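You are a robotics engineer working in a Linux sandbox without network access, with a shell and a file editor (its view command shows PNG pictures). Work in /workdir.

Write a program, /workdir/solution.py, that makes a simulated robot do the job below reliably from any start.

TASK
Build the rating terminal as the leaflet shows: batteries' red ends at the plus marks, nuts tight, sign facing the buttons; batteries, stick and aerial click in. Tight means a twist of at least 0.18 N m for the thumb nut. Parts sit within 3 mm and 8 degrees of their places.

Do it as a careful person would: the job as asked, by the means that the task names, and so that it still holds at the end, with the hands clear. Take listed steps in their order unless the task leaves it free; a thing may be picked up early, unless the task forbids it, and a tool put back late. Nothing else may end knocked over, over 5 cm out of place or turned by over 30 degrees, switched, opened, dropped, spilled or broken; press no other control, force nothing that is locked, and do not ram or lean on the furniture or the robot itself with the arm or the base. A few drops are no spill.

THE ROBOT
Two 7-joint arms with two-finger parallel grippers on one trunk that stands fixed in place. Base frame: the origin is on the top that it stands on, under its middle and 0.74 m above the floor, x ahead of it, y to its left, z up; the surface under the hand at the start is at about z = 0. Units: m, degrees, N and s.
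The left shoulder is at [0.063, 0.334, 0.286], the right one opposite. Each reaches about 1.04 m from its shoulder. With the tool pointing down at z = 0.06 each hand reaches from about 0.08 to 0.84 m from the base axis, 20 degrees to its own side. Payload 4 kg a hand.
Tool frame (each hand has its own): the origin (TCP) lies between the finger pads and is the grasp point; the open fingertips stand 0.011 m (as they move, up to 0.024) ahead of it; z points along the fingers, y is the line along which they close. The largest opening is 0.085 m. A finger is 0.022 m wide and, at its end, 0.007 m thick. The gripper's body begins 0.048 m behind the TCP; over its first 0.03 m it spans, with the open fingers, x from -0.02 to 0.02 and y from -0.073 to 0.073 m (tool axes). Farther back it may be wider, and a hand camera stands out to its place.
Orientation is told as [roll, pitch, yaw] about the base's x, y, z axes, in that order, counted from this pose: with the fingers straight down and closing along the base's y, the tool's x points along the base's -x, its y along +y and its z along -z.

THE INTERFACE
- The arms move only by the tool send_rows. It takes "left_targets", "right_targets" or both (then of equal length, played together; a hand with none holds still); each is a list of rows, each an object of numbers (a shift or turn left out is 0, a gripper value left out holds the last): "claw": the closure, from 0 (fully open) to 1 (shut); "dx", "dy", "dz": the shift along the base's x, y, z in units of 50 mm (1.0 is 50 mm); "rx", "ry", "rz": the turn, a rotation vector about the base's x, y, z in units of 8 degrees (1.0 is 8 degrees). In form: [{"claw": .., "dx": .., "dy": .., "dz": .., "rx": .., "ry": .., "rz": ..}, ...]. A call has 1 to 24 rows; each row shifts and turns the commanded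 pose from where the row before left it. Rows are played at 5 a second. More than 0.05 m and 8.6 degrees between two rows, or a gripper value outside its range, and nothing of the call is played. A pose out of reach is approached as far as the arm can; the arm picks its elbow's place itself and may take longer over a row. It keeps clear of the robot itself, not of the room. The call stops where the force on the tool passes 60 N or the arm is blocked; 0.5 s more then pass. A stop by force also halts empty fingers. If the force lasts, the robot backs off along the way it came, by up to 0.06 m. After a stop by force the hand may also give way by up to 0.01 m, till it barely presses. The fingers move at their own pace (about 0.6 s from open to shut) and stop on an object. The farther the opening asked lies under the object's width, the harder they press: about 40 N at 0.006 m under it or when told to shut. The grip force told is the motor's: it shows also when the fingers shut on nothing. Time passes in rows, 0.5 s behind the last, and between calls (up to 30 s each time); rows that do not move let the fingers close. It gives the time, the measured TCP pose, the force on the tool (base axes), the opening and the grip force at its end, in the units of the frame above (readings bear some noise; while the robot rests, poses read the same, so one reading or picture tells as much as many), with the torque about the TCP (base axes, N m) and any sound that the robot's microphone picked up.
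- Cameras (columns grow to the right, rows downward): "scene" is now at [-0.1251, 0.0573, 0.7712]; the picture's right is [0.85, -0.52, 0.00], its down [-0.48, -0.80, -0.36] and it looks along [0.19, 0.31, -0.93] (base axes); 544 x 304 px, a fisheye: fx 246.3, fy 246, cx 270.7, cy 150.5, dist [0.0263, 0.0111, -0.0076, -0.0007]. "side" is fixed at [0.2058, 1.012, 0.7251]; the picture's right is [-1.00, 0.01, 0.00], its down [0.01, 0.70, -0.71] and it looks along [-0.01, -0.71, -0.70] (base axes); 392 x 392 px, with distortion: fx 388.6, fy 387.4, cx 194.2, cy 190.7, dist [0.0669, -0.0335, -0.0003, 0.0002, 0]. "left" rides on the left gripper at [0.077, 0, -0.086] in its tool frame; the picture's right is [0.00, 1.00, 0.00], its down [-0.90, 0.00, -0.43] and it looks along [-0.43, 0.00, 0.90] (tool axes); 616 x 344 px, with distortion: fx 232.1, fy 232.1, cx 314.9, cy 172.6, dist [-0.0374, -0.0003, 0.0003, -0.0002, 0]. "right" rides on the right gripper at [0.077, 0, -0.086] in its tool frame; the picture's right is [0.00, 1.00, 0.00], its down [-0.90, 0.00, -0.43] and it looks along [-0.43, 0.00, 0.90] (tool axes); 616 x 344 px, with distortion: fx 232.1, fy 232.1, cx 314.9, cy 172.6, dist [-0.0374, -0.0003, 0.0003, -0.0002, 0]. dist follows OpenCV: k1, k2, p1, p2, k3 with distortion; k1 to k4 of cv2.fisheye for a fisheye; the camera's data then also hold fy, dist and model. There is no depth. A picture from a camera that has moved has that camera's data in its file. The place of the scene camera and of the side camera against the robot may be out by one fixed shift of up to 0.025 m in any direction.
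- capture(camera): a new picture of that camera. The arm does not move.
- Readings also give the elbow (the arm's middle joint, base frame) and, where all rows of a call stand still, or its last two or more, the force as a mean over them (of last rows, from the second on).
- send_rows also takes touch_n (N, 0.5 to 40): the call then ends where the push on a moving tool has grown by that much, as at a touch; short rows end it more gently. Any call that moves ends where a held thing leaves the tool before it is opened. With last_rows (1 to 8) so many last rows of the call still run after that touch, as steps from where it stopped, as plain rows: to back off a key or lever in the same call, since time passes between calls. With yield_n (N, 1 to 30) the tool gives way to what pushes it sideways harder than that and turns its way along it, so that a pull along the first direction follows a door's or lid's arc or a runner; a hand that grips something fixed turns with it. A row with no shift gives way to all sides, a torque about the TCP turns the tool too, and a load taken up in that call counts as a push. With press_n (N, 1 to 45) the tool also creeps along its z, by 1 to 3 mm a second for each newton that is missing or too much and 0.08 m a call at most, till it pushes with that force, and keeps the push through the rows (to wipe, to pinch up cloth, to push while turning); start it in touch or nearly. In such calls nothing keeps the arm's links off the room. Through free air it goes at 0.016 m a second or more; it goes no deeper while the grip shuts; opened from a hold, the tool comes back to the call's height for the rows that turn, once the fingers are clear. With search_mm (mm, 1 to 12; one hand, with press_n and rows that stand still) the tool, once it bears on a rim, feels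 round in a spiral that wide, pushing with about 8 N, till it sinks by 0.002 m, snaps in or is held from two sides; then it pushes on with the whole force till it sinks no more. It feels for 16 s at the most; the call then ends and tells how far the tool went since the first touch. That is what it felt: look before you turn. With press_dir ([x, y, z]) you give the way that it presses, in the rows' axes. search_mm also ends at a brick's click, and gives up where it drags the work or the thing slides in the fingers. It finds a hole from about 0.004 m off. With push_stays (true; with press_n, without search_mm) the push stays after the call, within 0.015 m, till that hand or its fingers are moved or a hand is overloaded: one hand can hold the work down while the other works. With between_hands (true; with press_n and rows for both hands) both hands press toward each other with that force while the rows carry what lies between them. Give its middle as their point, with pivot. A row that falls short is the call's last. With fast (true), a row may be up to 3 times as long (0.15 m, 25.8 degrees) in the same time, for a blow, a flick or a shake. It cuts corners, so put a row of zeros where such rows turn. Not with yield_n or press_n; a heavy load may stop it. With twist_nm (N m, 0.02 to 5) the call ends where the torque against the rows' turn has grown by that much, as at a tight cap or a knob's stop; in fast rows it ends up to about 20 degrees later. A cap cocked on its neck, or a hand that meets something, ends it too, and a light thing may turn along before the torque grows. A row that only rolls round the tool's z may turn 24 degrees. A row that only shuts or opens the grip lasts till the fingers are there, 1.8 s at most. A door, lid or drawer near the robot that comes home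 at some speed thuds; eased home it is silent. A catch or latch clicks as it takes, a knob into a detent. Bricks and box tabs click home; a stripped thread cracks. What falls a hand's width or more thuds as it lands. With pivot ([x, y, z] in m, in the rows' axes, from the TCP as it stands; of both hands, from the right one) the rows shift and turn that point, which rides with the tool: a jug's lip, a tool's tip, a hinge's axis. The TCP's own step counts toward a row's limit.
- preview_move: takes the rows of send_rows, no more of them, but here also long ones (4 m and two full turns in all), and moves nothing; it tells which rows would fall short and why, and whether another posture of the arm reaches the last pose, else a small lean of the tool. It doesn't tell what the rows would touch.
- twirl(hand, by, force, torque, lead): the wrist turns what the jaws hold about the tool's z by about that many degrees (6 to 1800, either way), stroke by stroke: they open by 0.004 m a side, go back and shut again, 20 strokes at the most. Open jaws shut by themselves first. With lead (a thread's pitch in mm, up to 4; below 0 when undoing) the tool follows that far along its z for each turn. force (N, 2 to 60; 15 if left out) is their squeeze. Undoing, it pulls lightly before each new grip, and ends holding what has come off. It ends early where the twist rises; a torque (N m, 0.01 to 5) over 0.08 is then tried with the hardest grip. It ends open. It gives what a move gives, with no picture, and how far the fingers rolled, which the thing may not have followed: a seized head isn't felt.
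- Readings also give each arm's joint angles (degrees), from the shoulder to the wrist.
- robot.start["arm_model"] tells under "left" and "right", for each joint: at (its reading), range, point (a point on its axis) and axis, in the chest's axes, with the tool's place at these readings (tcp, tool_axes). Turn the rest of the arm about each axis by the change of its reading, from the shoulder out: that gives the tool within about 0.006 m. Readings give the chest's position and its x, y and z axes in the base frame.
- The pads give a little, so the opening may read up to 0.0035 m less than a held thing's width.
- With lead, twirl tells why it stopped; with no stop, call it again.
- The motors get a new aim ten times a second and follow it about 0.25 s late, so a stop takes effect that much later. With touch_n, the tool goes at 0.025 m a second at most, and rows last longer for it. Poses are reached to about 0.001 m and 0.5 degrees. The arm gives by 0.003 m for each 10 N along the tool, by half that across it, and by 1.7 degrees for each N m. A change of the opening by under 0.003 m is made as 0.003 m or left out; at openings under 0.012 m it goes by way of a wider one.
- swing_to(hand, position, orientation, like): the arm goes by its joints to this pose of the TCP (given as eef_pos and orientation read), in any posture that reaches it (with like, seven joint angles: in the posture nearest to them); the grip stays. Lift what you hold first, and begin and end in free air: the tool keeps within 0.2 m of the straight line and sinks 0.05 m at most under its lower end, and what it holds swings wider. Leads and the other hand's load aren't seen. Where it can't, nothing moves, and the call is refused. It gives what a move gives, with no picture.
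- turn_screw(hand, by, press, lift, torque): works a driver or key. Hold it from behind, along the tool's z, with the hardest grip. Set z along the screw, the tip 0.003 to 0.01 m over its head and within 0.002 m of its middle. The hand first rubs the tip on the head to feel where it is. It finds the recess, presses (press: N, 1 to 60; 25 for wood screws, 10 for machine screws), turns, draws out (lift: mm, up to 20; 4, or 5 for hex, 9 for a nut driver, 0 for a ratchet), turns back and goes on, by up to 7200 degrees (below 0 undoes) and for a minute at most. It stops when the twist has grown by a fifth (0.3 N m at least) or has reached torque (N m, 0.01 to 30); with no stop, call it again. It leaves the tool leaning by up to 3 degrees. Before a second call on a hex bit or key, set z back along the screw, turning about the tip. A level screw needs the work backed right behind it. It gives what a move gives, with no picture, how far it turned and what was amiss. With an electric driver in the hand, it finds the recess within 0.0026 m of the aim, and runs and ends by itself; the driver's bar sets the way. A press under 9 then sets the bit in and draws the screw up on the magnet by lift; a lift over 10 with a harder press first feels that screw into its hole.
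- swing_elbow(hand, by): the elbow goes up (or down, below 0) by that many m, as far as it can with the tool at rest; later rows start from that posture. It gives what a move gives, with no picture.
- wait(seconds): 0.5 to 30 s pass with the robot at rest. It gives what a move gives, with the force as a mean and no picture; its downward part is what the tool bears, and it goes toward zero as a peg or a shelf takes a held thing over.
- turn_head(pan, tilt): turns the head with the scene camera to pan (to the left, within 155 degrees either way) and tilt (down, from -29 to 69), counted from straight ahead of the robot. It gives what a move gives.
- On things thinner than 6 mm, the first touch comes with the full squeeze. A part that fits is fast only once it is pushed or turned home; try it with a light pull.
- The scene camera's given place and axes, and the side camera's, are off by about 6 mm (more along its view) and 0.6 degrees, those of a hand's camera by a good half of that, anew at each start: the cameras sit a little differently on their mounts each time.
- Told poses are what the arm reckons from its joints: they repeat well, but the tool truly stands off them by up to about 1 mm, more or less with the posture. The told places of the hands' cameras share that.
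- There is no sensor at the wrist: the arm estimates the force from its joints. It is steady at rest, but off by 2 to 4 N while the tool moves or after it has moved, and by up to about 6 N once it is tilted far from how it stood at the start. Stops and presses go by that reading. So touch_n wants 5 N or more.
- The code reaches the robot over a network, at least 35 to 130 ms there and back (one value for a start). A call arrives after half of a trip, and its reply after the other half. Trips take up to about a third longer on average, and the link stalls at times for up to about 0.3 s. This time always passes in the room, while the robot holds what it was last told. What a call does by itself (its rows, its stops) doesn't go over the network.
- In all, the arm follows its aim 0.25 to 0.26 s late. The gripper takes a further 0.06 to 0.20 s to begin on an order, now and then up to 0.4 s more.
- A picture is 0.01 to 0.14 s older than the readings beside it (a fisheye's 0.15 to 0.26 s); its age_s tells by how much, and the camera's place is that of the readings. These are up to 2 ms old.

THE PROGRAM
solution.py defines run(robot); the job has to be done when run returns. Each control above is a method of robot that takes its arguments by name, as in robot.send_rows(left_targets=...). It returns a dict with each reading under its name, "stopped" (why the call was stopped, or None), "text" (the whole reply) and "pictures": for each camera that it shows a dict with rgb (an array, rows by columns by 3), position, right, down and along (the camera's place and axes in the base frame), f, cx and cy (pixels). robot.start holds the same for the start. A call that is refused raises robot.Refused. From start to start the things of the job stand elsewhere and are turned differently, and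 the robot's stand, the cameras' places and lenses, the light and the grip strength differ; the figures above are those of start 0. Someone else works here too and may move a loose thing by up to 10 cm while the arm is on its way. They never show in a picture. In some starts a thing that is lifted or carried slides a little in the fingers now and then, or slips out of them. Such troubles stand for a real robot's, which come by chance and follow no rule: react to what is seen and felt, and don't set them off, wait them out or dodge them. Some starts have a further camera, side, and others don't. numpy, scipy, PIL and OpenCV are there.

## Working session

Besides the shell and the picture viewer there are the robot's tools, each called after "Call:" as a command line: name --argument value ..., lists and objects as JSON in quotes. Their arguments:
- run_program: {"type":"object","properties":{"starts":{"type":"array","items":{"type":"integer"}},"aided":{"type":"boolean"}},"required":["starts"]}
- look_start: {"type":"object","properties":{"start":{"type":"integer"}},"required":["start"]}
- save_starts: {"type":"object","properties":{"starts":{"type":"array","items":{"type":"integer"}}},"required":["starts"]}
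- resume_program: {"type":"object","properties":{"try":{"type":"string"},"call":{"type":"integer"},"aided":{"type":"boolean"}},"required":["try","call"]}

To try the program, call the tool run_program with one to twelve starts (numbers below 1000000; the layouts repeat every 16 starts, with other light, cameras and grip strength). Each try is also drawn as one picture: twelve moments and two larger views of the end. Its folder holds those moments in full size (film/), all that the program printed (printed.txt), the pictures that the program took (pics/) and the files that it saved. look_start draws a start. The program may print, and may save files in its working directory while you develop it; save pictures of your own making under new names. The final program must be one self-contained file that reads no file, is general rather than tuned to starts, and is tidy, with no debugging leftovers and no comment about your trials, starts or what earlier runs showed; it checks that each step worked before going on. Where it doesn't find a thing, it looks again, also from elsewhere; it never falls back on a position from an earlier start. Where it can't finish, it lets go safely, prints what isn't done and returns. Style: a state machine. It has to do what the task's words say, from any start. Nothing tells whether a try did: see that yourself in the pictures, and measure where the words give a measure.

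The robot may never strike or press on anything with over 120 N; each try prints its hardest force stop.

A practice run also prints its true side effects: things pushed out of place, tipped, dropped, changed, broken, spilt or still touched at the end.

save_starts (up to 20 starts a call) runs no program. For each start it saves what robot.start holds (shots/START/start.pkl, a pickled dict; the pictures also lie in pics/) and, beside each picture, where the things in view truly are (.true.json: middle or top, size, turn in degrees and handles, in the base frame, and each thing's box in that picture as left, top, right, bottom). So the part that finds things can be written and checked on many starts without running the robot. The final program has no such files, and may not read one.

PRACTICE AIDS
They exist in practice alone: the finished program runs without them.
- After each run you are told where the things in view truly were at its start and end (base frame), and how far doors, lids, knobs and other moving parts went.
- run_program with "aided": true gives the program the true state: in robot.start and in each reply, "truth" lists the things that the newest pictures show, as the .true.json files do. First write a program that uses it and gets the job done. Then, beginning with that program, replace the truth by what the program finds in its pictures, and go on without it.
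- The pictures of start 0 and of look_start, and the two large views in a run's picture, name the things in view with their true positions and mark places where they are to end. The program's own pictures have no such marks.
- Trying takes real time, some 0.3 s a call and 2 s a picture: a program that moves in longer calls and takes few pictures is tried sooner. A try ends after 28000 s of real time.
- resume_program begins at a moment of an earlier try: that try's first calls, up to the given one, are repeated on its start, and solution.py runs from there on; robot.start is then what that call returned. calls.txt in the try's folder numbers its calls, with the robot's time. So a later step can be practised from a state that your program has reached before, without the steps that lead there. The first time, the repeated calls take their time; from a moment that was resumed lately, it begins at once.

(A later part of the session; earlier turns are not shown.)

Call:
run_program --starts '[16,22]' --aided true

```text
start 16: the program ran to its end; ended at 35 s after 33 calls; force stops 0; side effects: none; picture: runs/009_start16/film.png
truly, at the start (base frame, m): terminal case middle [0.303, 0.271, 0.022], turned -71.0 degrees; switch board middle [0.373, 0.579, 0.02], turned -92.0 degrees; face plate middle [0.183, 0.601, 0.024], turned -153.0 degrees; one-star button middle [0.114, -0.076, 0.015], turned -27.0 degrees; two-star button middle [0.145, 0.188, 0.015], turned 175.0 degrees; three-star button middle [0.215, -0.125, 0.02], turned -90.0 degrees; four-star button middle [0.087, 0.032, 0.015], turned 72.0 degrees; five-star button middle [0.215, -0.025, 0.02], turned -90.0 degrees; counter sign middle [0.38, -0.025, 0.05], turned -90.0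 degrees; battery middle [0.138, 0.246, 0.007], turned -24.0 degrees; battery middle [0.397, 0.06, 0.019], turned 98.0 degrees; battery middle [0.194, -0.188, 0.007], turned -90.0 degrees; thumb nut middle [0.281, 0.02, 0.019], turned -9.0 degrees; thumb nut middle [0.296, -0.053, 0.019], turned -127.0 degrees; memory stick middle [0.37, 0.065, 0.025], turned -90.0 degrees; aerial middle [0.37, -0.115, 0.052], turned -90.0 degrees
truly, at the end (base frame, m): terminal case middle [0.303, 0.271, 0.022], turned -71.0 degrees; switch board middle [0.373, 0.579, 0.02], turned -92.0 degrees; face plate middle [0.183, 0.601, 0.024], turned -153.0 degrees; one-star button middle [0.114, -0.076, 0.015], turned -27.0 degrees; two-star button middle [0.145, 0.188, 0.015], turned 175.0 degrees; three-star button middle [0.215, -0.125, 0.02], turned -90.0 degrees; four-star button middle [0.087, 0.032, 0.015], turned 72.0 degrees; five-star button middle [0.215, -0.025, 0.02], turned -90.0 degrees; counter sign middle [0.38, -0.025, 0.05], turned -90.0 degrees; battery middle [0.138, 0.246, 0.007], turned -24.0 degrees; battery middle [0.397, 0.06, 0.019], turned 98.0 degrees; battery middle [0.194, -0.188, 0.007], turned -90.0 degrees; thumb nut middle [0.281, 0.02, 0.019], turned -9.0 degrees; thumb nut middle [0.296, -0.053, 0.019], turned -127.0 degrees; memory stick middle [0.37, 0.065, 0.025], turned -90.0 degrees; aerial middle [0.37, -0.115, 0.052], turned -90.0 degrees
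left 5.9 1.9 [0.24, 0.6604, 0.3303] [-28.0, 10.2, 41.0, 93.1, -7.0, 79.2, 10.1] [0.126, 0.3732, 0.6991] [ 0.52 78.65 -1.83]
right 12.3 3.7 [0.36, -0.3797, 0.3293] [16.4, -1.1, 26.1, 103.5, 0.1, 77.6, -0.4] [0.0559, -0.337, 0.7069] [ 0.47 77.64 -0.2 ]
left 14.9 1.4 [0.3309, 0.7199, 0.3002] [-42.6, 19.8, 27.8, 86.7, -21.2, 72.2, 74.6] [0.163, 0.4332, 0.6809] [  0.54  69.6  -65.52]
left 17.2 1.1 [0.3301, 0.4797, 0.3005] [-20.6, -6.6, 13.7, 115.1, -5.6, 61.3, 36.7] [0.0139, 0.3188, 0.704] [  0.41  61.51 -38.93]
left 19.6 1.2 [0.33, 0.2397, 0.3007] [-7.1, -10.6, -24.6, 117.3, -0.6, 61.1, -17.2] [-0.0201, 0.3262, 0.6991] [ 0.39 61.43 26.09]
left 21.5 1.0 [0.1702, 0.1606, 0.3001] [-0.3, -29.5, -40.4, 122.0, -11.6, 71.8, -35.0] [-0.151, 0.3358, 0.65] [ 0.36 71.91 78.68]
left 26.0 2.1 [0.2419, 0.6588, 0.3311] [-23.2, 10.7, 46.5, 93.1, -7.9, 79.6, 10.8] [0.133, 0.3693, 0.698] [ 0.52 78.89 -1.25]
right 27.2 0.9 [0.3304, -0.3398, 0.2995] [25.7, -14.7, 21.3, 120.8, 7.2, 61.2, -7.2] [-0.0319, -0.381, 0.6931] [ 0.38 60.74  2.89]
right 29.9 1.2 [0.3311, -0.1409, 0.2998] [35.3, -2.0, -6.5, 111.2, 8.7, 62.2, -45.3] [0.05, -0.343, 0.706] [  0.42  62.26 -46.  ]
right 31.9 1.0 [0.3308, 0.0593, 0.2997] [51.6, 20.1, -14.7, 85.2, 16.7, 71.3, -70.0] [0.153, -0.2221, 0.6819] [  0.54  70.18 -65.32]
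right 34.6 1.3 [0.1706, -0.0792, 0.2997] [55.5, -5.6, -21.0, 114.0, 10.2, 68.7, -79.9] [0.0401, -0.3691, 0.7041] [  0.41  69.4  -83.46]

start 22: the program ran to its end; ended at 39 s after 33 calls; force stops 0; side effects: none; picture: runs/009_start22/film.png
truly, at the start (base frame, m): terminal case middle [0.302, 0.067, 0.022], turned 101.0 degrees; switch board middle [0.449, 0.421, 0.02], turned -79.0 degrees; face plate middle [0.267, 0.409, 0.024], turned 180.0 degrees; one-star button middle [0.215, -0.275, 0.02], turned -90.0 degrees; two-star button middle [0.137, 0.014, 0.015], turned -168.0 degrees; three-star button middle [0.046, -0.171, 0.015], turned 70.0 degrees; four-star button middle [0.176, -0.173, 0.015], turned -146.0 degrees; five-star button middle [0.107, -0.162, 0.015], turned -179.0 degrees; counter sign middle [0.38, -0.225, 0.05], turned -90.0 degrees; battery middle [0.3, -0.217, 0.019], turned 179.0 degrees; battery middle [0.316, -0.394, 0.007], turned 1.0 degrees; battery middle [0.444, -0.234, 0.007], turned -124.0 degrees; thumb nut middle [0.271, -0.12, 0.019], turned -106.0 degrees; thumb nut middle [0.315, -0.279, 0.019], turned 136.0 degrees; memory stick middle [0.37, -0.135, 0.025], turned -90.0 degrees; aerial middle [0.37, -0.315, 0.052], turned -90.0 degrees
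truly, at the end (base frame, m): terminal case middle [0.302, 0.067, 0.022], turned 101.0 degrees; switch board middle [0.449, 0.421, 0.02], turned -79.0 degrees; face plate middle [0.267, 0.409, 0.024], turned 180.0 degrees; one-star button middle [0.215, -0.275, 0.02], turned -90.0 degrees; two-star button middle [0.137, 0.014, 0.015], turned -168.0 degrees; three-star button middle [0.046, -0.171, 0.015], turned 70.0 degrees; four-star button middle [0.176, -0.173, 0.015], turned -146.0 degrees; five-star button middle [0.107, -0.162, 0.015], turned -179.0 degrees; counter sign middle [0.38, -0.225, 0.05], turned -90.0 degrees; battery middle [0.3, -0.217, 0.019], turned 179.0 degrees; battery middle [0.316, -0.394, 0.007], turned 1.0 degrees; battery middle [0.444, -0.234, 0.007], turned -124.0 degrees; thumb nut middle [0.271, -0.12, 0.019], turned -106.0 degrees; thumb nut middle [0.315, -0.279, 0.019], turned 136.0 degrees; memory stick middle [0.37, -0.135, 0.025], turned -90.0 degrees; aerial middle [0.37, -0.315, 0.052], turned -90.0 degrees
left 10.8 4.2 [0.2407, 0.6594, 0.3306] [-11.4, 14.1, 64.3, 93.3, -13.1, 80.9, 17.1] [0.164, 0.36, 0.692] [ 0.52 78.92 -1.45]
right 16.1 2.6 [0.3584, -0.3801, 0.3311] [5.8, -1.0, 15.2, 103.1, 0.5, 78.0, -0.6] [0.0549, -0.3358, 0.707] [ 0.47 77.98 -0.62]
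left 19.4 1.9 [0.3304, 0.7195, 0.3015] [-32.3, 21.8, 43.5, 86.9, -27.2, 74.9, 80.1] [0.1921, 0.422, 0.6749] [  0.54  69.88 -65.52]
left 21.8 1.1 [0.3307, 0.4788, 0.301] [-4.4, -7.7, 27.6, 115.4, -3.0, 61.2, 33.5] [0.0059, 0.3321, 0.703] [  0.41  61.67 -38.93]
left 24.7 1.4 [0.3306, 0.24, 0.3011] [10.3, -10.1, -10.4, 117.7, 2.7, 61.0, -21.6] [-0.0129, 0.3491, 0.6999] [ 0.39 61.25 25.46]
left 27.2 1.2 [0.1709, 0.1588, 0.3008] [15.8, -23.7, -34.9, 122.0, -4.6, 69.8, -47.7] [-0.1039, 0.3829, 0.6699] [ 0.36 71.61 78.06]
left 31.1 1.9 [0.242, 0.6589, 0.3313] [-9.1, 15.1, 67.5, 93.2, -14.1, 81.4, 18.1] [0.1721, 0.3582, 0.6908] [ 0.52 79.16 -1.04]
right 32.4 0.8 [0.3283, -0.3402, 0.3007] [9.4, -13.8, 9.6, 120.5, 2.5, 61.1, -0.7] [-0.0369, -0.352, 0.6951] [ 0.38 61.    3.42]
right 34.5 1.1 [0.3284, -0.1406, 0.3007] [20.6, -2.1, -21.0, 111.0, 8.1, 62.3, -44.9] [0.0459, -0.3419, 0.7061] [  0.42  62.51 -46.41]
right 36.7 1.1 [0.3282, 0.0597, 0.3007] [42.5, 21.4, -28.4, 85.3, 22.2, 72.5, -75.1] [0.1751, -0.2331, 0.6791] [  0.54  69.85 -65.76]
right 38.8 1.1 [0.1684, -0.0809, 0.3006] [42.1, -6.6, -32.9, 114.1, 8.7, 68.3, -77.9] [0.0258, -0.37, 0.703] [  0.41  69.43 -84.31]
```

```bash
cd /workdir; ls -la . src dev runs; wc -l src/*.py
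```

```text
.:
total 84
drwxr-xr-x  9 agent agent  4096 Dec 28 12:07 .
drwxr-xr-x 22 root  root   4096 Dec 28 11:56 ..
drwxr-xr-x  2 agent agent  4096 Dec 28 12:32 dev
drwxr-xr-x  2 agent agent  4096 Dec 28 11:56 pics
drwxr-xr-x 11 agent agent  4096 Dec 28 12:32 runs
drwxr-xr-x 18 agent agent  4096 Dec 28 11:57 shots
-rw-r--r--  1 agent agent 39134 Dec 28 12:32 solution.py
drwxr-xr-x  2 agent agent  4096 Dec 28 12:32 src
drwxr-xr-x  3 agent agent  4096 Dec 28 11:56 start0
-rw-r--r--  1 agent agent   253 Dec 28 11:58 truthlib.py
drwxr-xr-x  2 agent agent  4096 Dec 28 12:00 v

dev:
total 20680
drwxr-xr-x 2 agent agent     4096 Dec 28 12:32 .
drwxr-xr-x 9 agent agent     4096 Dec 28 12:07 ..
-rw-r--r-- 1 agent agent 21077694 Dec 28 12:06 L004.pkl
-rw-r--r-- 1 agent agent     3171 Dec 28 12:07 ba.py
-rw-r--r-- 1 agent agent     2367 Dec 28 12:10 base.py
-rw-r--r-- 1 agent agent      761 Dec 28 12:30 cal0.pkl
-rw-r--r-- 1 agent agent     4044 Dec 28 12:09 case0.pkl
-rw-r--r-- 1 agent agent     1782 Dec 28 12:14 e1.py
-rw-r--r-- 1 agent agent     1521 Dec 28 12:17 e2.py
-rw-r--r-- 1 agent agent     1470 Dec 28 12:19 e3.py
-rw-r--r-- 1 agent agent     1093 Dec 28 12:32 e4.py
-rw-r--r-- 1 agent agent      805 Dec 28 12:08 g1.py
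-rw-r--r-- 1 agent agent     2252 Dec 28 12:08 g2.py
-rw-r--r-- 1 agent agent     2662 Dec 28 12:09 g3.py
-rw-r--r-- 1 agent agent     3013 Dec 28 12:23 g4.py
-rw-r--r-- 1 agent agent      516 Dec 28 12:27 g5.py
-rw-r--r-- 1 agent agent     2156 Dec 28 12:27 g6.py
-rw-r--r-- 1 agent agent      475 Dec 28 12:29 g7.py
-rw-r--r-- 1 agent agent      873 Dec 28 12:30 g8.py
-rw-r--r-- 1 agent agent     1320 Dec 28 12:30 lib0.py
-rwxr-xr-x 1 agent agent       62 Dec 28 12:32 mk.sh
-rw-r--r-- 1 agent agent      850 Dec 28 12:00 mont.py
-rw-r--r-- 1 agent agent     2990 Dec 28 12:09 plate0.pkl
-rw-r--r-- 1 agent agent     1862 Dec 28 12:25 r1.py
-rw-r--r-- 1 agent agent     3663 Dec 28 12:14 x.py

runs:
total 44
drwxr-xr-x 11 agent agent 4096 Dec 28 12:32 .
drwxr-xr-x  9 agent agent 4096 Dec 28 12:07 ..
drwxr-xr-x  3 agent agent 4096 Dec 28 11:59 002_start13
drwxr-xr-x  4 agent agent 4096 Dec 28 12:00 003_start0
drwxr-xr-x  4 agent agent 4096 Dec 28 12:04 004_start0
drwxr-xr-x  4 agent agent 4096 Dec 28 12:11 005_start0
drwxr-xr-x  4 agent agent 4096 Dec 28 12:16 006_start0
drwxr-xr-x  4 agent agent 4096 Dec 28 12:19 007_start0
drwxr-xr-x  4 agent agent 4096 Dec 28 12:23 008_start0
drwxr-xr-x  4 agent agent 4096 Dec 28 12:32 009_start16
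drwxr-xr-x  4 agent agent 4096 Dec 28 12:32 009_start22

src:
total 56
drwxr-xr-x 2 agent agent  4096 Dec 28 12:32 .
drwxr-xr-x 9 agent agent  4096 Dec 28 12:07 ..
-rw-r--r-- 1 agent agent   228 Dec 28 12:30 00_head.py
-rw-r--r-- 1 agent agent 11942 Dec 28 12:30 10_geometry.py
-rw-r--r-- 1 agent agent  7152 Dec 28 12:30 15_models.py
-rw-r--r-- 1 agent agent  9822 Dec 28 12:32 20_vision.py
-rw-r--r-- 1 agent agent  8897 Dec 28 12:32 30_arm.py
   11 src/00_head.py
  286 src/10_geometry.py
  117 src/15_models.py
  184 src/20_vision.py
  187 src/30_arm.py
  785 total
```

```bash
cd /workdir; cat src/00_head.py src/10_geometry.py src/15_models.py
```

```text
"""Builds the rating terminal with two arms and their hand cameras."""

import functools
import itertools

import cv2
import numpy as np
from scipy.ndimage import gaussian_filter1d
from scipy.spatial.transform import Rotation


# --------------------------------------------------------------------------- geometry

MM = 0.001
EX, EY, EZ = np.eye(3)
TOOL_DOWN = np.diag([-1.0, 1.0, -1.0])


def unit(v):
    return np.asarray(v, float) / (np.linalg.norm(v, axis=-1, keepdims=True) + 1e-12)


def length(v):
    return float(np.linalg.norm(v))


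def lengths(v):
    return np.sqrt((v * v).sum(-1))


def wrap(degrees):
    return (degrees + 180.0) % 360.0 - 180.0


def frame(rotation=None, origin=(0, 0, 0)):
    T = np.eye(4)
    if rotation is not None:
        T[:3, :3] = rotation
    T[:3, 3] = origin
    return T


def shift(x, y, z):
    return frame(None, (x, y, z))


def turn(axis, degrees):
    return frame(cv2.Rodrigues(unit(axis) * np.radians(degrees))[0])


def level(x, y, z, yaw):
    return shift(x, y, z) @ turn(EZ, yaw)


def axes(x, z, origin=(0, 0, 0)):
    """The frame with this z axis whose x axis is nearest to x."""
    z = unit(z)
    y = unit(np.cross(z, x))
    return frame(np.column_stack([np.cross(y, z), y, z]), origin)


def moved(T, step):
    """T shifted by step along the base's axes."""
    return frame(T[:3, :3], T[:3, 3] + step)


def inverse(T):
    return frame(T[:3, :3].T, -T[:3, :3].T @ T[:3, 3])


def carry(T, points):
    return np.asarray(points, float) @ T[:3, :3].T + T[:3, 3]


def from_twist(v):
    return frame(cv2.Rodrigues(np.array(v[3:6], float))[0], v[:3])


def to_twist(T):
    return np.r_[T[:3, 3], Rotation.from_matrix(T[:3, :3]).as_rotvec()]


def yaw_of(T):
    return float(np.degrees(np.arctan2(T[1, 0], T[0, 0])))


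def angle(a, b):
    return float(np.degrees(np.arccos(np.clip(np.dot(unit(a), unit(b)), -1, 1))))


def apart(A, B):
    """Distance (m) and angle (degrees) between two frames."""
    v = to_twist(inverse(A) @ B)
    return length(v[:3]), float(np.degrees(length(v[3:])))


# --------------------------------------------------------------------------- shapes

class Solid:
    """A box, or with two radii a cone or cylinder along z, given in mm.

    bores (x, y, radius) run through it along z. edges says which of its edges pictures are
    matched with: "all", "upper" (not the lower face's), "top" (the upper face's only) or None.
    """

    def __init__(self, lo, hi, colour, edges, bores=(), radii=None):
        self.lo, self.hi = np.array(lo, float) * MM, np.array(hi, float) * MM
        self.colour, self.edges = colour, edges
        self.bores = np.array(bores, float).reshape(-1, 3) * MM
        self.middle, self.half = (self.lo + self.hi) / 2, (self.hi - self.lo) / 2
        self.radii = None if radii is None else np.array(radii, float) * MM
        self.flare = 0 if radii is None else (self.radii[1] - self.radii[0]) / (2 * self.half[2])

    def radius(self, z):
        return self.radii[0] + self.flare * (z - self.lo[2])

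    def outline(self, spacing):
        """Points on its edges, and the edges' directions there."""
        heights = [self.hi[2]] + ([self.lo[2]] if self.edges == "all" else [])
        parts = [ring((x, y, z), r - 3e-5, spacing) for x, y, r in self.bores for z in (self.lo[2], self.hi[2])]
        if self.radii is not None:
            return parts + [ring((*self.middle[:2], z), self.radius(z) + 3e-5, spacing) for z in heights]
        (x0, y0, z0), (x1, y1, z1) = self.lo, self.hi
        corners = [(x0, y0), (x1, y0), (x1, y1), (x0, y1)]
        for a, b in zip(corners, corners[1:] + corners[:1]):
            parts += [segment((*a, z), (*b, z), spacing) for z in heights]
            if self.edges != "top":
                parts.append(segment((*a, z0), (*a, z1), spacing))
        return parts

    def flanks(self, eye, spacing):
        """A round solid's two silhouette lines as seen from eye."""
        to_eye = eye[:2] - self.middle[:2]
        cosine = self.radius(eye[2]) / length(to_eye)
        if abs(cosine) > 0.9:
            return []
        lines = []
        for a in np.arctan2(to_eye[1], to_eye[0]) + np.array([-1, 1]) * np.arccos(cosine):
            foot, head = self.middle[:2] + np.outer(self.radii + 3e-5, (np.cos(a), np.sin(a)))
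            lines.append(segment((*foot, self.lo[2]), (*head, self.hi[2]), spacing))
        return lines

    def trace(self, eye, rays):
        """Distance along each ray to the surface (inf for a miss), and the normal there."""
        near, far = (self.lo - eye) / rays, (self.hi - eye) / rays
        near, far = np.minimum(near, far), np.maximum(near, far)
        if self.radii is not None:
            enter, leave = pierce(eye, rays, self.middle, self.radius(eye[2]), self.flare)
            near[:, :2], far[:, :2] = enter[:, None], leave[:, None]
        face, t, end = near.argmax(1), near.max(1), far.min(1)
        t = np.where((t <= end) & (t > 0), t, np.inf)
        normal = -np.eye(3)[face] * np.sign(rays)
        spot = eye + rays * np.where(np.isfinite(t), t, 0)[:, None]
        if self.radii is not None:
            outward = unit(unit((spot - self.middle) * (1, 1, 0)) - self.flare * EZ)
            normal = np.where((face < 2)[:, None], outward, normal)
        for bore in self.bores:
            inside = np.flatnonzero(np.isfinite(t) & (lengths(spot[:, :2] - bore[:2]) < bore[2]))
            leave = pierce(eye, rays[inside], bore, bore[2], 0)[1]
            t[inside] = np.where(leave < end[inside], leave, np.inf)
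            normal[inside] = unit((bore - eye - rays[inside] * np.minimum(leave, 9)[:, None]) * (1, 1, 0))
        return t, normal

    def corners(self):
        """Points whose convex hull is the solid."""
        if self.radii is None:
            return np.array(list(itertools.product(*zip(self.lo, self.hi))))
        return np.concatenate([ring((*self.middle[:2], z), r, r * 0.4)[0]
                               for z, r in zip((self.lo[2], self.hi[2]), self.radii)])

    def skin(self, spacing):
        """Points all over its surface."""
        x, y, z = (np.linspace(a, b, 1 + int(np.ceil((b - a) / spacing - 0.05))) for a, b in zip(self.lo, self.hi))
        grid = np.stack(np.meshgrid(x, y, z), -1).reshape(-1, 3)
        points = grid[(np.abs(grid - self.middle) > self.half - 1e-6).any(1)]
        if self.radii is None:
            return points
        faces = points[lengths(points[:, :2] - self.middle[:2]) < self.radius(points[:, 2]) - 1e-4]
        return np.concatenate([faces] + [ring((*self.middle[:2], h), self.radius(h), spacing)[0] for h in z])


def ring(centre, radius, spacing):
    a = np.linspace(0, 2 * np.pi, max(8, int(2 * np.pi * radius / spacing + 0.37)), endpoint=False)
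    return centre + radius * np.c_[np.cos(a), np.sin(a), 0 * a], np.c_[-np.sin(a), np.cos(a), 0 * a]


def segment(a, b, spacing):
    a, b = np.array(a, float), np.array(b, float)
    n = int(length(b - a) / spacing + 0.37)
    return a + np.outer((np.arange(n) + 0.5) / max(n, 1), b - a), np.tile(unit(b - a), (n, 1))


def pierce(eye, rays, centre, radius, flare):
    """Where rays enter and leave an endless upright cone that has this radius at the eye's height."""
    o, growth = eye[:2] - centre[:2], flare * rays[:, 2]
    a = (rays[:, :2] ** 2).sum(1) - growth ** 2 + 1e-18
    b = rays[:, :2] @ o - growth * radius
    disc = b * b - a * (o @ o - radius * radius)
    root = np.sqrt(np.maximum(disc, 0))
    enter = np.where((a < 0) & (growth < 0), -np.inf, (-b - root) / a)
    leave = np.where((a < 0) & (growth > 0), np.inf, (-b + root) / a)
    return np.where(disc > 0, enter, np.inf), np.where(disc > 0, leave, -np.inf)


def box(x, y, size_x, size_y, z0, z1, colour, edges="upper", bores=()):
    return Solid((x - size_x / 2, y - size_y / 2, z0), (x + size_x / 2, y + size_y / 2, z1), colour, edges, bores)


def cone(x, y, r0, r1, z0, z1, colour, edges="upper", bore=0):
    r = max(r0, r1)
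    return Solid((x - r, y - r, z0), (x + r, y + r, z1), colour, edges, [(x, y, bore)] if bore else (), (r0, r1))


def rod(x, y, radius, z0, z1, colour, edges="upper", bore=0):
    return cone(x, y, radius, radius, z0, z1, colour, edges, bore)


def patch(x, y, size_x, size_y, z, colour):
    return box(x, y, size_x, size_y, z, z + 0.05, colour, "top")


class Shape:
    """A rigid body made of solids."""

    def __init__(self, solids):
        self.solids = solids
        self.lo, self.hi = np.min([s.lo for s in solids], 0), np.max([s.hi for s in solids], 0)
        self.middle, self.reach = (self.lo + self.hi) / 2, length(self.hi - self.lo) / 2
        self.middles, self.halves = np.array([s.middle for s in solids]), np.array([s.half for s in solids])
        self.round = np.array([s.radii is not None for s in solids])
        self.corners = np.concatenate([s.corners() for s in solids])
        self.outlines = {}

    def outline(self, eye, spacing):
        if spacing not in self.outlines:
            self.outlines[spacing] = [p for s in self.solids if s.edges for p in s.outline(spacing)]
        parts = self.outlines[spacing] + [p for s in self.solids if s.radii is not None and s.edges in ("all", "upper")
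                                          for p in s.flanks(eye, spacing)]
        return np.concatenate([p[0] for p in parts]), np.concatenate([p[1] for p in parts])

    def gap(self, points):
        """Signed distance of each point from the nearest solid."""
        offset = np.abs(points[:, None] - self.middles)
        q = offset - self.halves
        q[:, self.round, 0] = lengths(offset[:, self.round, :2]) - self.halves[self.round, 0]
        q[:, self.round, 1] = -1.0
        return (lengths(np.maximum(q, 0)) + np.minimum(q.max(2), 0)).min(1)

    def balls(self, spacing):
        """Its surface as balls (x, y, z, radius) of no size."""
        points = np.concatenate([s.skin(spacing) for s in self.solids if s.half[2] > 0.1 * MM])
        return np.c_[points, np.zeros(len(points))]


def clearance(poses, balls, bodies, enough):
    """How far balls (x, y, z, radius), taken to each of the poses, stay off the table and the bodies."""
    points = np.concatenate([carry(T, balls[:, :3]) for T in poses])
    radii = np.tile(balls[:, 3], len(poses))
    least = min(enough, (points[:, 2] - radii).min())
    lo, hi = (points - radii[:, None]).min(0), (points + radii[:, None]).max(0)
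    for shape, T in bodies:
        centre = carry(T, shape.middle)
        if length(centre - np.clip(centre, lo, hi)) > shape.reach + least:
            continue
        local = carry(inverse(T), points)
        near = np.flatnonzero(lengths(local - np.clip(local, shape.lo, shape.hi)) - radii < max(least, 1e-9))
        if len(near):
            least = min(least, (shape.gap(local[near]) - radii[near]).min())
    return float(least)


def aimed_at(eye, rays, centre, radius):
    """Indices of the unit rays that pass through a ball."""
    to_centre = centre - eye
    far = to_centre @ to_centre - radius * radius
    return np.arange(len(rays)) if far <= 0 else np.flatnonzero(rays @ to_centre > np.sqrt(far))


def cast(bodies, eye, rays):
    """Distance, shaded colour and body index (-1: the table) that unit rays from eye meet."""
    depth = np.where(rays[:, 2] < -1e-6, eye[2] / np.maximum(-rays[:, 2], 1e-6), 9.0)
    colour, owner = np.tile(np.array(WOOD, float), (len(rays), 1)), np.full(len(rays), -1)
    for index, (shape, T) in enumerate(bodies):
        near = aimed_at(eye, rays, carry(T, shape.middle), shape.reach)
        if not len(near):
            continue
        local_eye, local = (eye - T[:3, 3]) @ T[:3, :3], rays[near] @ T[:3, :3] + 1e-12
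        for solid in shape.solids:
            some = aimed_at(local_eye, local, solid.middle, length(solid.half))
            if not len(some):
                continue
            t, normal = solid.trace(local_eye, local[some])
            first = t < depth[near[some]]
            hit = near[some[first]]
            depth[hit], owner[hit] = t[first], index
            colour[hit] = np.outer(0.62 + 0.38 * (normal[first] @ T[2, :3]), solid.colour)
    return depth, colour, owner


# --------------------------------------------------------------------------- the things (sizes in mm)

WOOD, WHITE, STEEL, BLACK = (200, 170, 120), (225, 228, 228), (205, 205, 205), (36, 37, 40)
HOLE, SLATE, GREY, BRASS = (6, 6, 8), (105, 113, 124), (132, 139, 149), (185, 145, 35)
UNSEEN = (20, 20, 20)  # marks solids that only hide things: their edges are never matched
PAINTS = {"red": (200, 38, 30), "orange": (230, 120, 20), "yellow": (230, 200, 35), "teal": (22, 150, 160),
          "green": (35, 155, 55), "purple": (105, 38, 165), "blue": (25, 78, 180), "black": BLACK}
BUTTON_COLOURS = ("red", "orange", "yellow", "teal", "green")
SIDES = (-1, 1)
BAYS, BAY_Y, MARK_X, MARK_Y = (-67, 0, 67), 36, 20, 16
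FLOOR, RAILS, RIM = 7.2, 10.6, 28.6
STUD_X, STUD_Y, BUTTON_Y, BUTTON_PITCH, BLOCK_Y, SOCKET_X = 113, 36, -34, 42, 46, 66
PLATE_TOP, BOARD_TOP, TRAY_TOP = 5, 3, 12


def case_shape():
    wall, shaded = (130, 140, 155), (70, 78, 92)
    solids = [box(0, 0, 264, 134, 0, FLOOR, SLATE, None)]
    solids += [box(0, BUTTON_Y + side * 15, 236, 6, FLOOR, RAILS, (128, 138, 150), "top") for side in SIDES]
    for side in SIDES:
        solids += [box(0, side * 68.1, 270, 3.8, 0, RIM, wall, "all"), box(side * 133.1, 0, 3.8, 132.4, 0, RIM, wall, "all"),
                   rod(side * STUD_X, STUD_Y, 7, FLOOR, RIM - 0.1, shaded), rod(side * STUD_X, STUD_Y, 7, RIM - 0.1, RIM, wall, "top"),
                   rod(side * STUD_X, STUD_Y, 2.8, RIM, 43, STEEL), rod(side * 110, BUTTON_Y, 2.3, FLOOR, 19, shaded, None)]
    for x in BAYS:
        solids.append(box(x, BAY_Y, 36, 8, FLOOR, 10.5, BLACK))
        for side in SIDES:
            solids += [patch(x + side * MARK_X, MARK_Y, 9.2, 2.6, FLOOR, (235, 170, 160)),
                       box(x + side * 27.3, BAY_Y, 2.3, 10, FLOOR, 20.5, shaded, None),
                       patch(x + side * 27.3, BAY_Y, 2.3, 10, 20.5, STEEL)]
            solids += [box(x + side * 18, BAY_Y + across * 9, 5.7, 2.7, FLOOR, 18, BLACK) for across in SIDES]
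    return Shape(solids)


def board_shape():
    solids = [box(0, 0, 236, 42, 0, BOARD_TOP, (35, 130, 60), "all", [(side * 110, 0, 2.95) for side in SIDES])]
    solids += [rod(k * BUTTON_PITCH, 0, 8.9, BOARD_TOP, 12, (55, 55, 60), "all", 4.1) for k in range(-2, 3)]
    for side in SIDES:
        solids += [box((k - 1.5) * BUTTON_PITCH, side * 11.7, 9, 7, BOARD_TOP, 4, (50, 52, 55), "top") for k in range(4)]
        solids.append(patch(0, side * 17, 200, 3, BOARD_TOP, (175, 165, 70)))
    return Shape(solids)


def plate_shape():
    holes = [(k * BUTTON_PITCH, BUTTON_Y, 14.7) for k in range(-2, 3)] + [(side * STUD_X, STUD_Y, 3.3) for side in SIDES]
    solids = [box(0, 0, 270, 140, 0, PLATE_TOP, WHITE, "all", holes),
              box(0, BLOCK_Y, 82, 18, PLATE_TOP, 20, WHITE), patch(0, BLOCK_Y, 71, 4.7, 20, BLACK),
              box(-SOCKET_X, BLOCK_Y, 22, 14, PLATE_TOP, 18, (50, 50, 50), "all"), patch(-SOCKET_X, BLOCK_Y, 12.7, 5.3, 18, HOLE),
              rod(SOCKET_X, BLOCK_Y, 5, PLATE_TOP, 11, BRASS, "all"), rod(SOCKET_X, BLOCK_Y, 2.8, 11, 18, BRASS)]
    solids += [patch((k - 2) * BUTTON_PITCH, -10, 30, 8, PLATE_TOP, PAINTS[name]) for k, name in enumerate(BUTTON_COLOURS)]
    return Shape(solids)


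def tray_shape():
    solids = [box(0, 0, 250, 210, 0, TRAY_TOP, GREY, "all"), box(0, 87, 84, 20, TRAY_TOP, 28, GREY)]
    solids += [rod(50 * k, -80, 4.3, TRAY_TOP, TRAY_TOP + 0.05, HOLE, "top") for k in range(-2, 3)]
    solids += [box(38 * k + 19, y, 5, 3, TRAY_TOP, 16, GREY, None) for k in range(-3, 3) for y in (-34, -15)]
    return Shape(solids)


def button_shape(paint):
    return Shape([rod(0, 0, 3.7, 0, 7, paint, None), rod(0, 0, 17.2, 7, 10, paint, "all"),
                  rod(0, 0, 14, 10, 27, paint), cone(0, 0, 14, 12.2, 27, 30, paint)])


CASE, BOARD, PLATE, TRAY = case_shape(), board_shape(), plate_shape(), tray_shape()
BATTERY = Shape([rod(0, 0, 7, -24.5, 9, BLACK, "all"), rod(0, 0, 7, 9, 24.5, PAINTS["red"], "all")])
NUT = Shape([rod(0, 0, 12.8, -7, 7, BLACK, "all", 3.2)])
STICK = Shape([box(0, 0, 12, 4.5, 0, 9, (165, 165, 170)), box(0, 0, 17.4, 8.6, 9, 41.7, PAINTS["purple"], "all")])
AERIAL = Shape([rod(0, 0, 6.3, 0, 28, BLACK, "all"), cone(0, 0, 6.3, 3.9, 28, 79, BLACK)])
SIGN = Shape([box(0, 0, 70, 4, 0, 75, PAINTS["blue"], "all")])
LEAFLET = Shape([box(0, -165, 440, 330, -250, 0, UNSEEN, None)])
TRUNK = Shape([rod(0, 0, 51, 0, 50, UNSEEN, None), rod(0, 0, 44, 50, 88, UNSEEN, None), box(-21, 0, 158, 56, 86, 109, UNSEEN, None),
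               box(-25, 0, 85, 34, 109, 400, UNSEEN, None), box(-90, 0, 140, 150, 400, 850, UNSEEN, None)]
              + [rod(60, side * 330, 48, 0, 340, UNSEEN, None) for side in SIDES])

NOMINAL_MOUNT = frame(Rotation.from_euler("ZXZ", (-90, 25.5, 180), degrees=True).as_matrix(), (0.077, 0, -0.0857))
FULL_OPENING = 0.085


def fingertip(width):
    """How far the fingertips stand ahead of the TCP at this opening."""
    return np.sqrt(0.0575 ** 2 - (width / 2 - 0.0057) ** 2) - 0.033


def finger_shape(width, matched=False):
    """The fingers as their own camera sees them: to match with a picture, or to hide what is behind."""
    y, tip = width / 2 / MM, fingertip(width) / MM
    solids = []
    for side in SIDES:
        if matched:
            solids += [box(0, side * (y + 4.15), 22, 5.1, tip - 37.5, tip - 3.5, (250, 250, 250), "all"),
                       box(0, side * (y + 0.8), 21.8, 1.6, tip - 37.5, tip - 3.5, BLACK, "all"),
                       box(0, side * (y + 0.8), 15, 1.6, tip - 3.5, tip - 0.4, BLACK, None),
                       box(0, side * (y + 10), 15, 6.5, tip - 39.5, tip - 7.5, BLACK, "all")]
        else:
            solids += [box(0, side * (y + 3.6), 22.6, 7.2, tip - 38, tip - 2.5, UNSEEN, None),
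                       box(0, side * (y + 7), 16, 14, tip - 40, tip + 0.3, UNSEEN, None)]
        solids += [box(0, side * (y + 18), 28, 32, tip - 62, tip - 42, UNSEEN, None),
                   box(0, side * (37 + y / 2), 40, 64 + y / 4, -95, tip - 56, UNSEEN, None)]
    return Shape(solids + [box(0, 0, 72, 80, -150, -68, UNSEEN, None)])


@functools.lru_cache(maxsize=None)
def hand_balls(width):
    """The gripper, its camera and the wrist as balls (x, y, z, radius) in the tool's frame."""
    y, tip = width / 2 / MM, fingertip(width) / MM
    half = [(x, y + dy, tip, 0) for x in (-11, -5.5, 0, 5.5, 11) for dy in (0, 3.7, 7.4)]
    half += [(x, y + 3.7, tip - z, 3.7) for x in (-7.5, -2.5, 2.5, 7.5) for z in range(4, 39, 5)]
    half += [(x, y + 7.3 + max(0, z - 14) * 0.3, tip - z, 6) for x in (-3, 3) for z in range(13, 45, 6)]
    half += [(x, y + dy, tip - 50, 9) for x in (-7, 7) for dy in (9, 23)]
    half += [(x, (y + 23) * (1 - t) + (55 + y / 5) * t, (tip - 50) * (1 - t) - 85 * t, 10) for x in (-9, 9) for t in (0.33, 0.67, 1)]
    half += [(x, y / 2 + 12, tip / 2 - 52, 12) for x in (-8, 8)] + [(62, 25, -160, 24), (0, 10, -102, 38)]
    rest = [(80, 0, -97, 22), (55, 0, -118, 16), (-48, 0, -110, 22), (0, 0, -140, 42)] + [(0, 0, -z, 48) for z in (185, 230, 275, 320)]
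    half = np.array(half, float)
    return np.concatenate([half, half * (1, -1, 1, 1), np.array(rest, float)]) * MM
```

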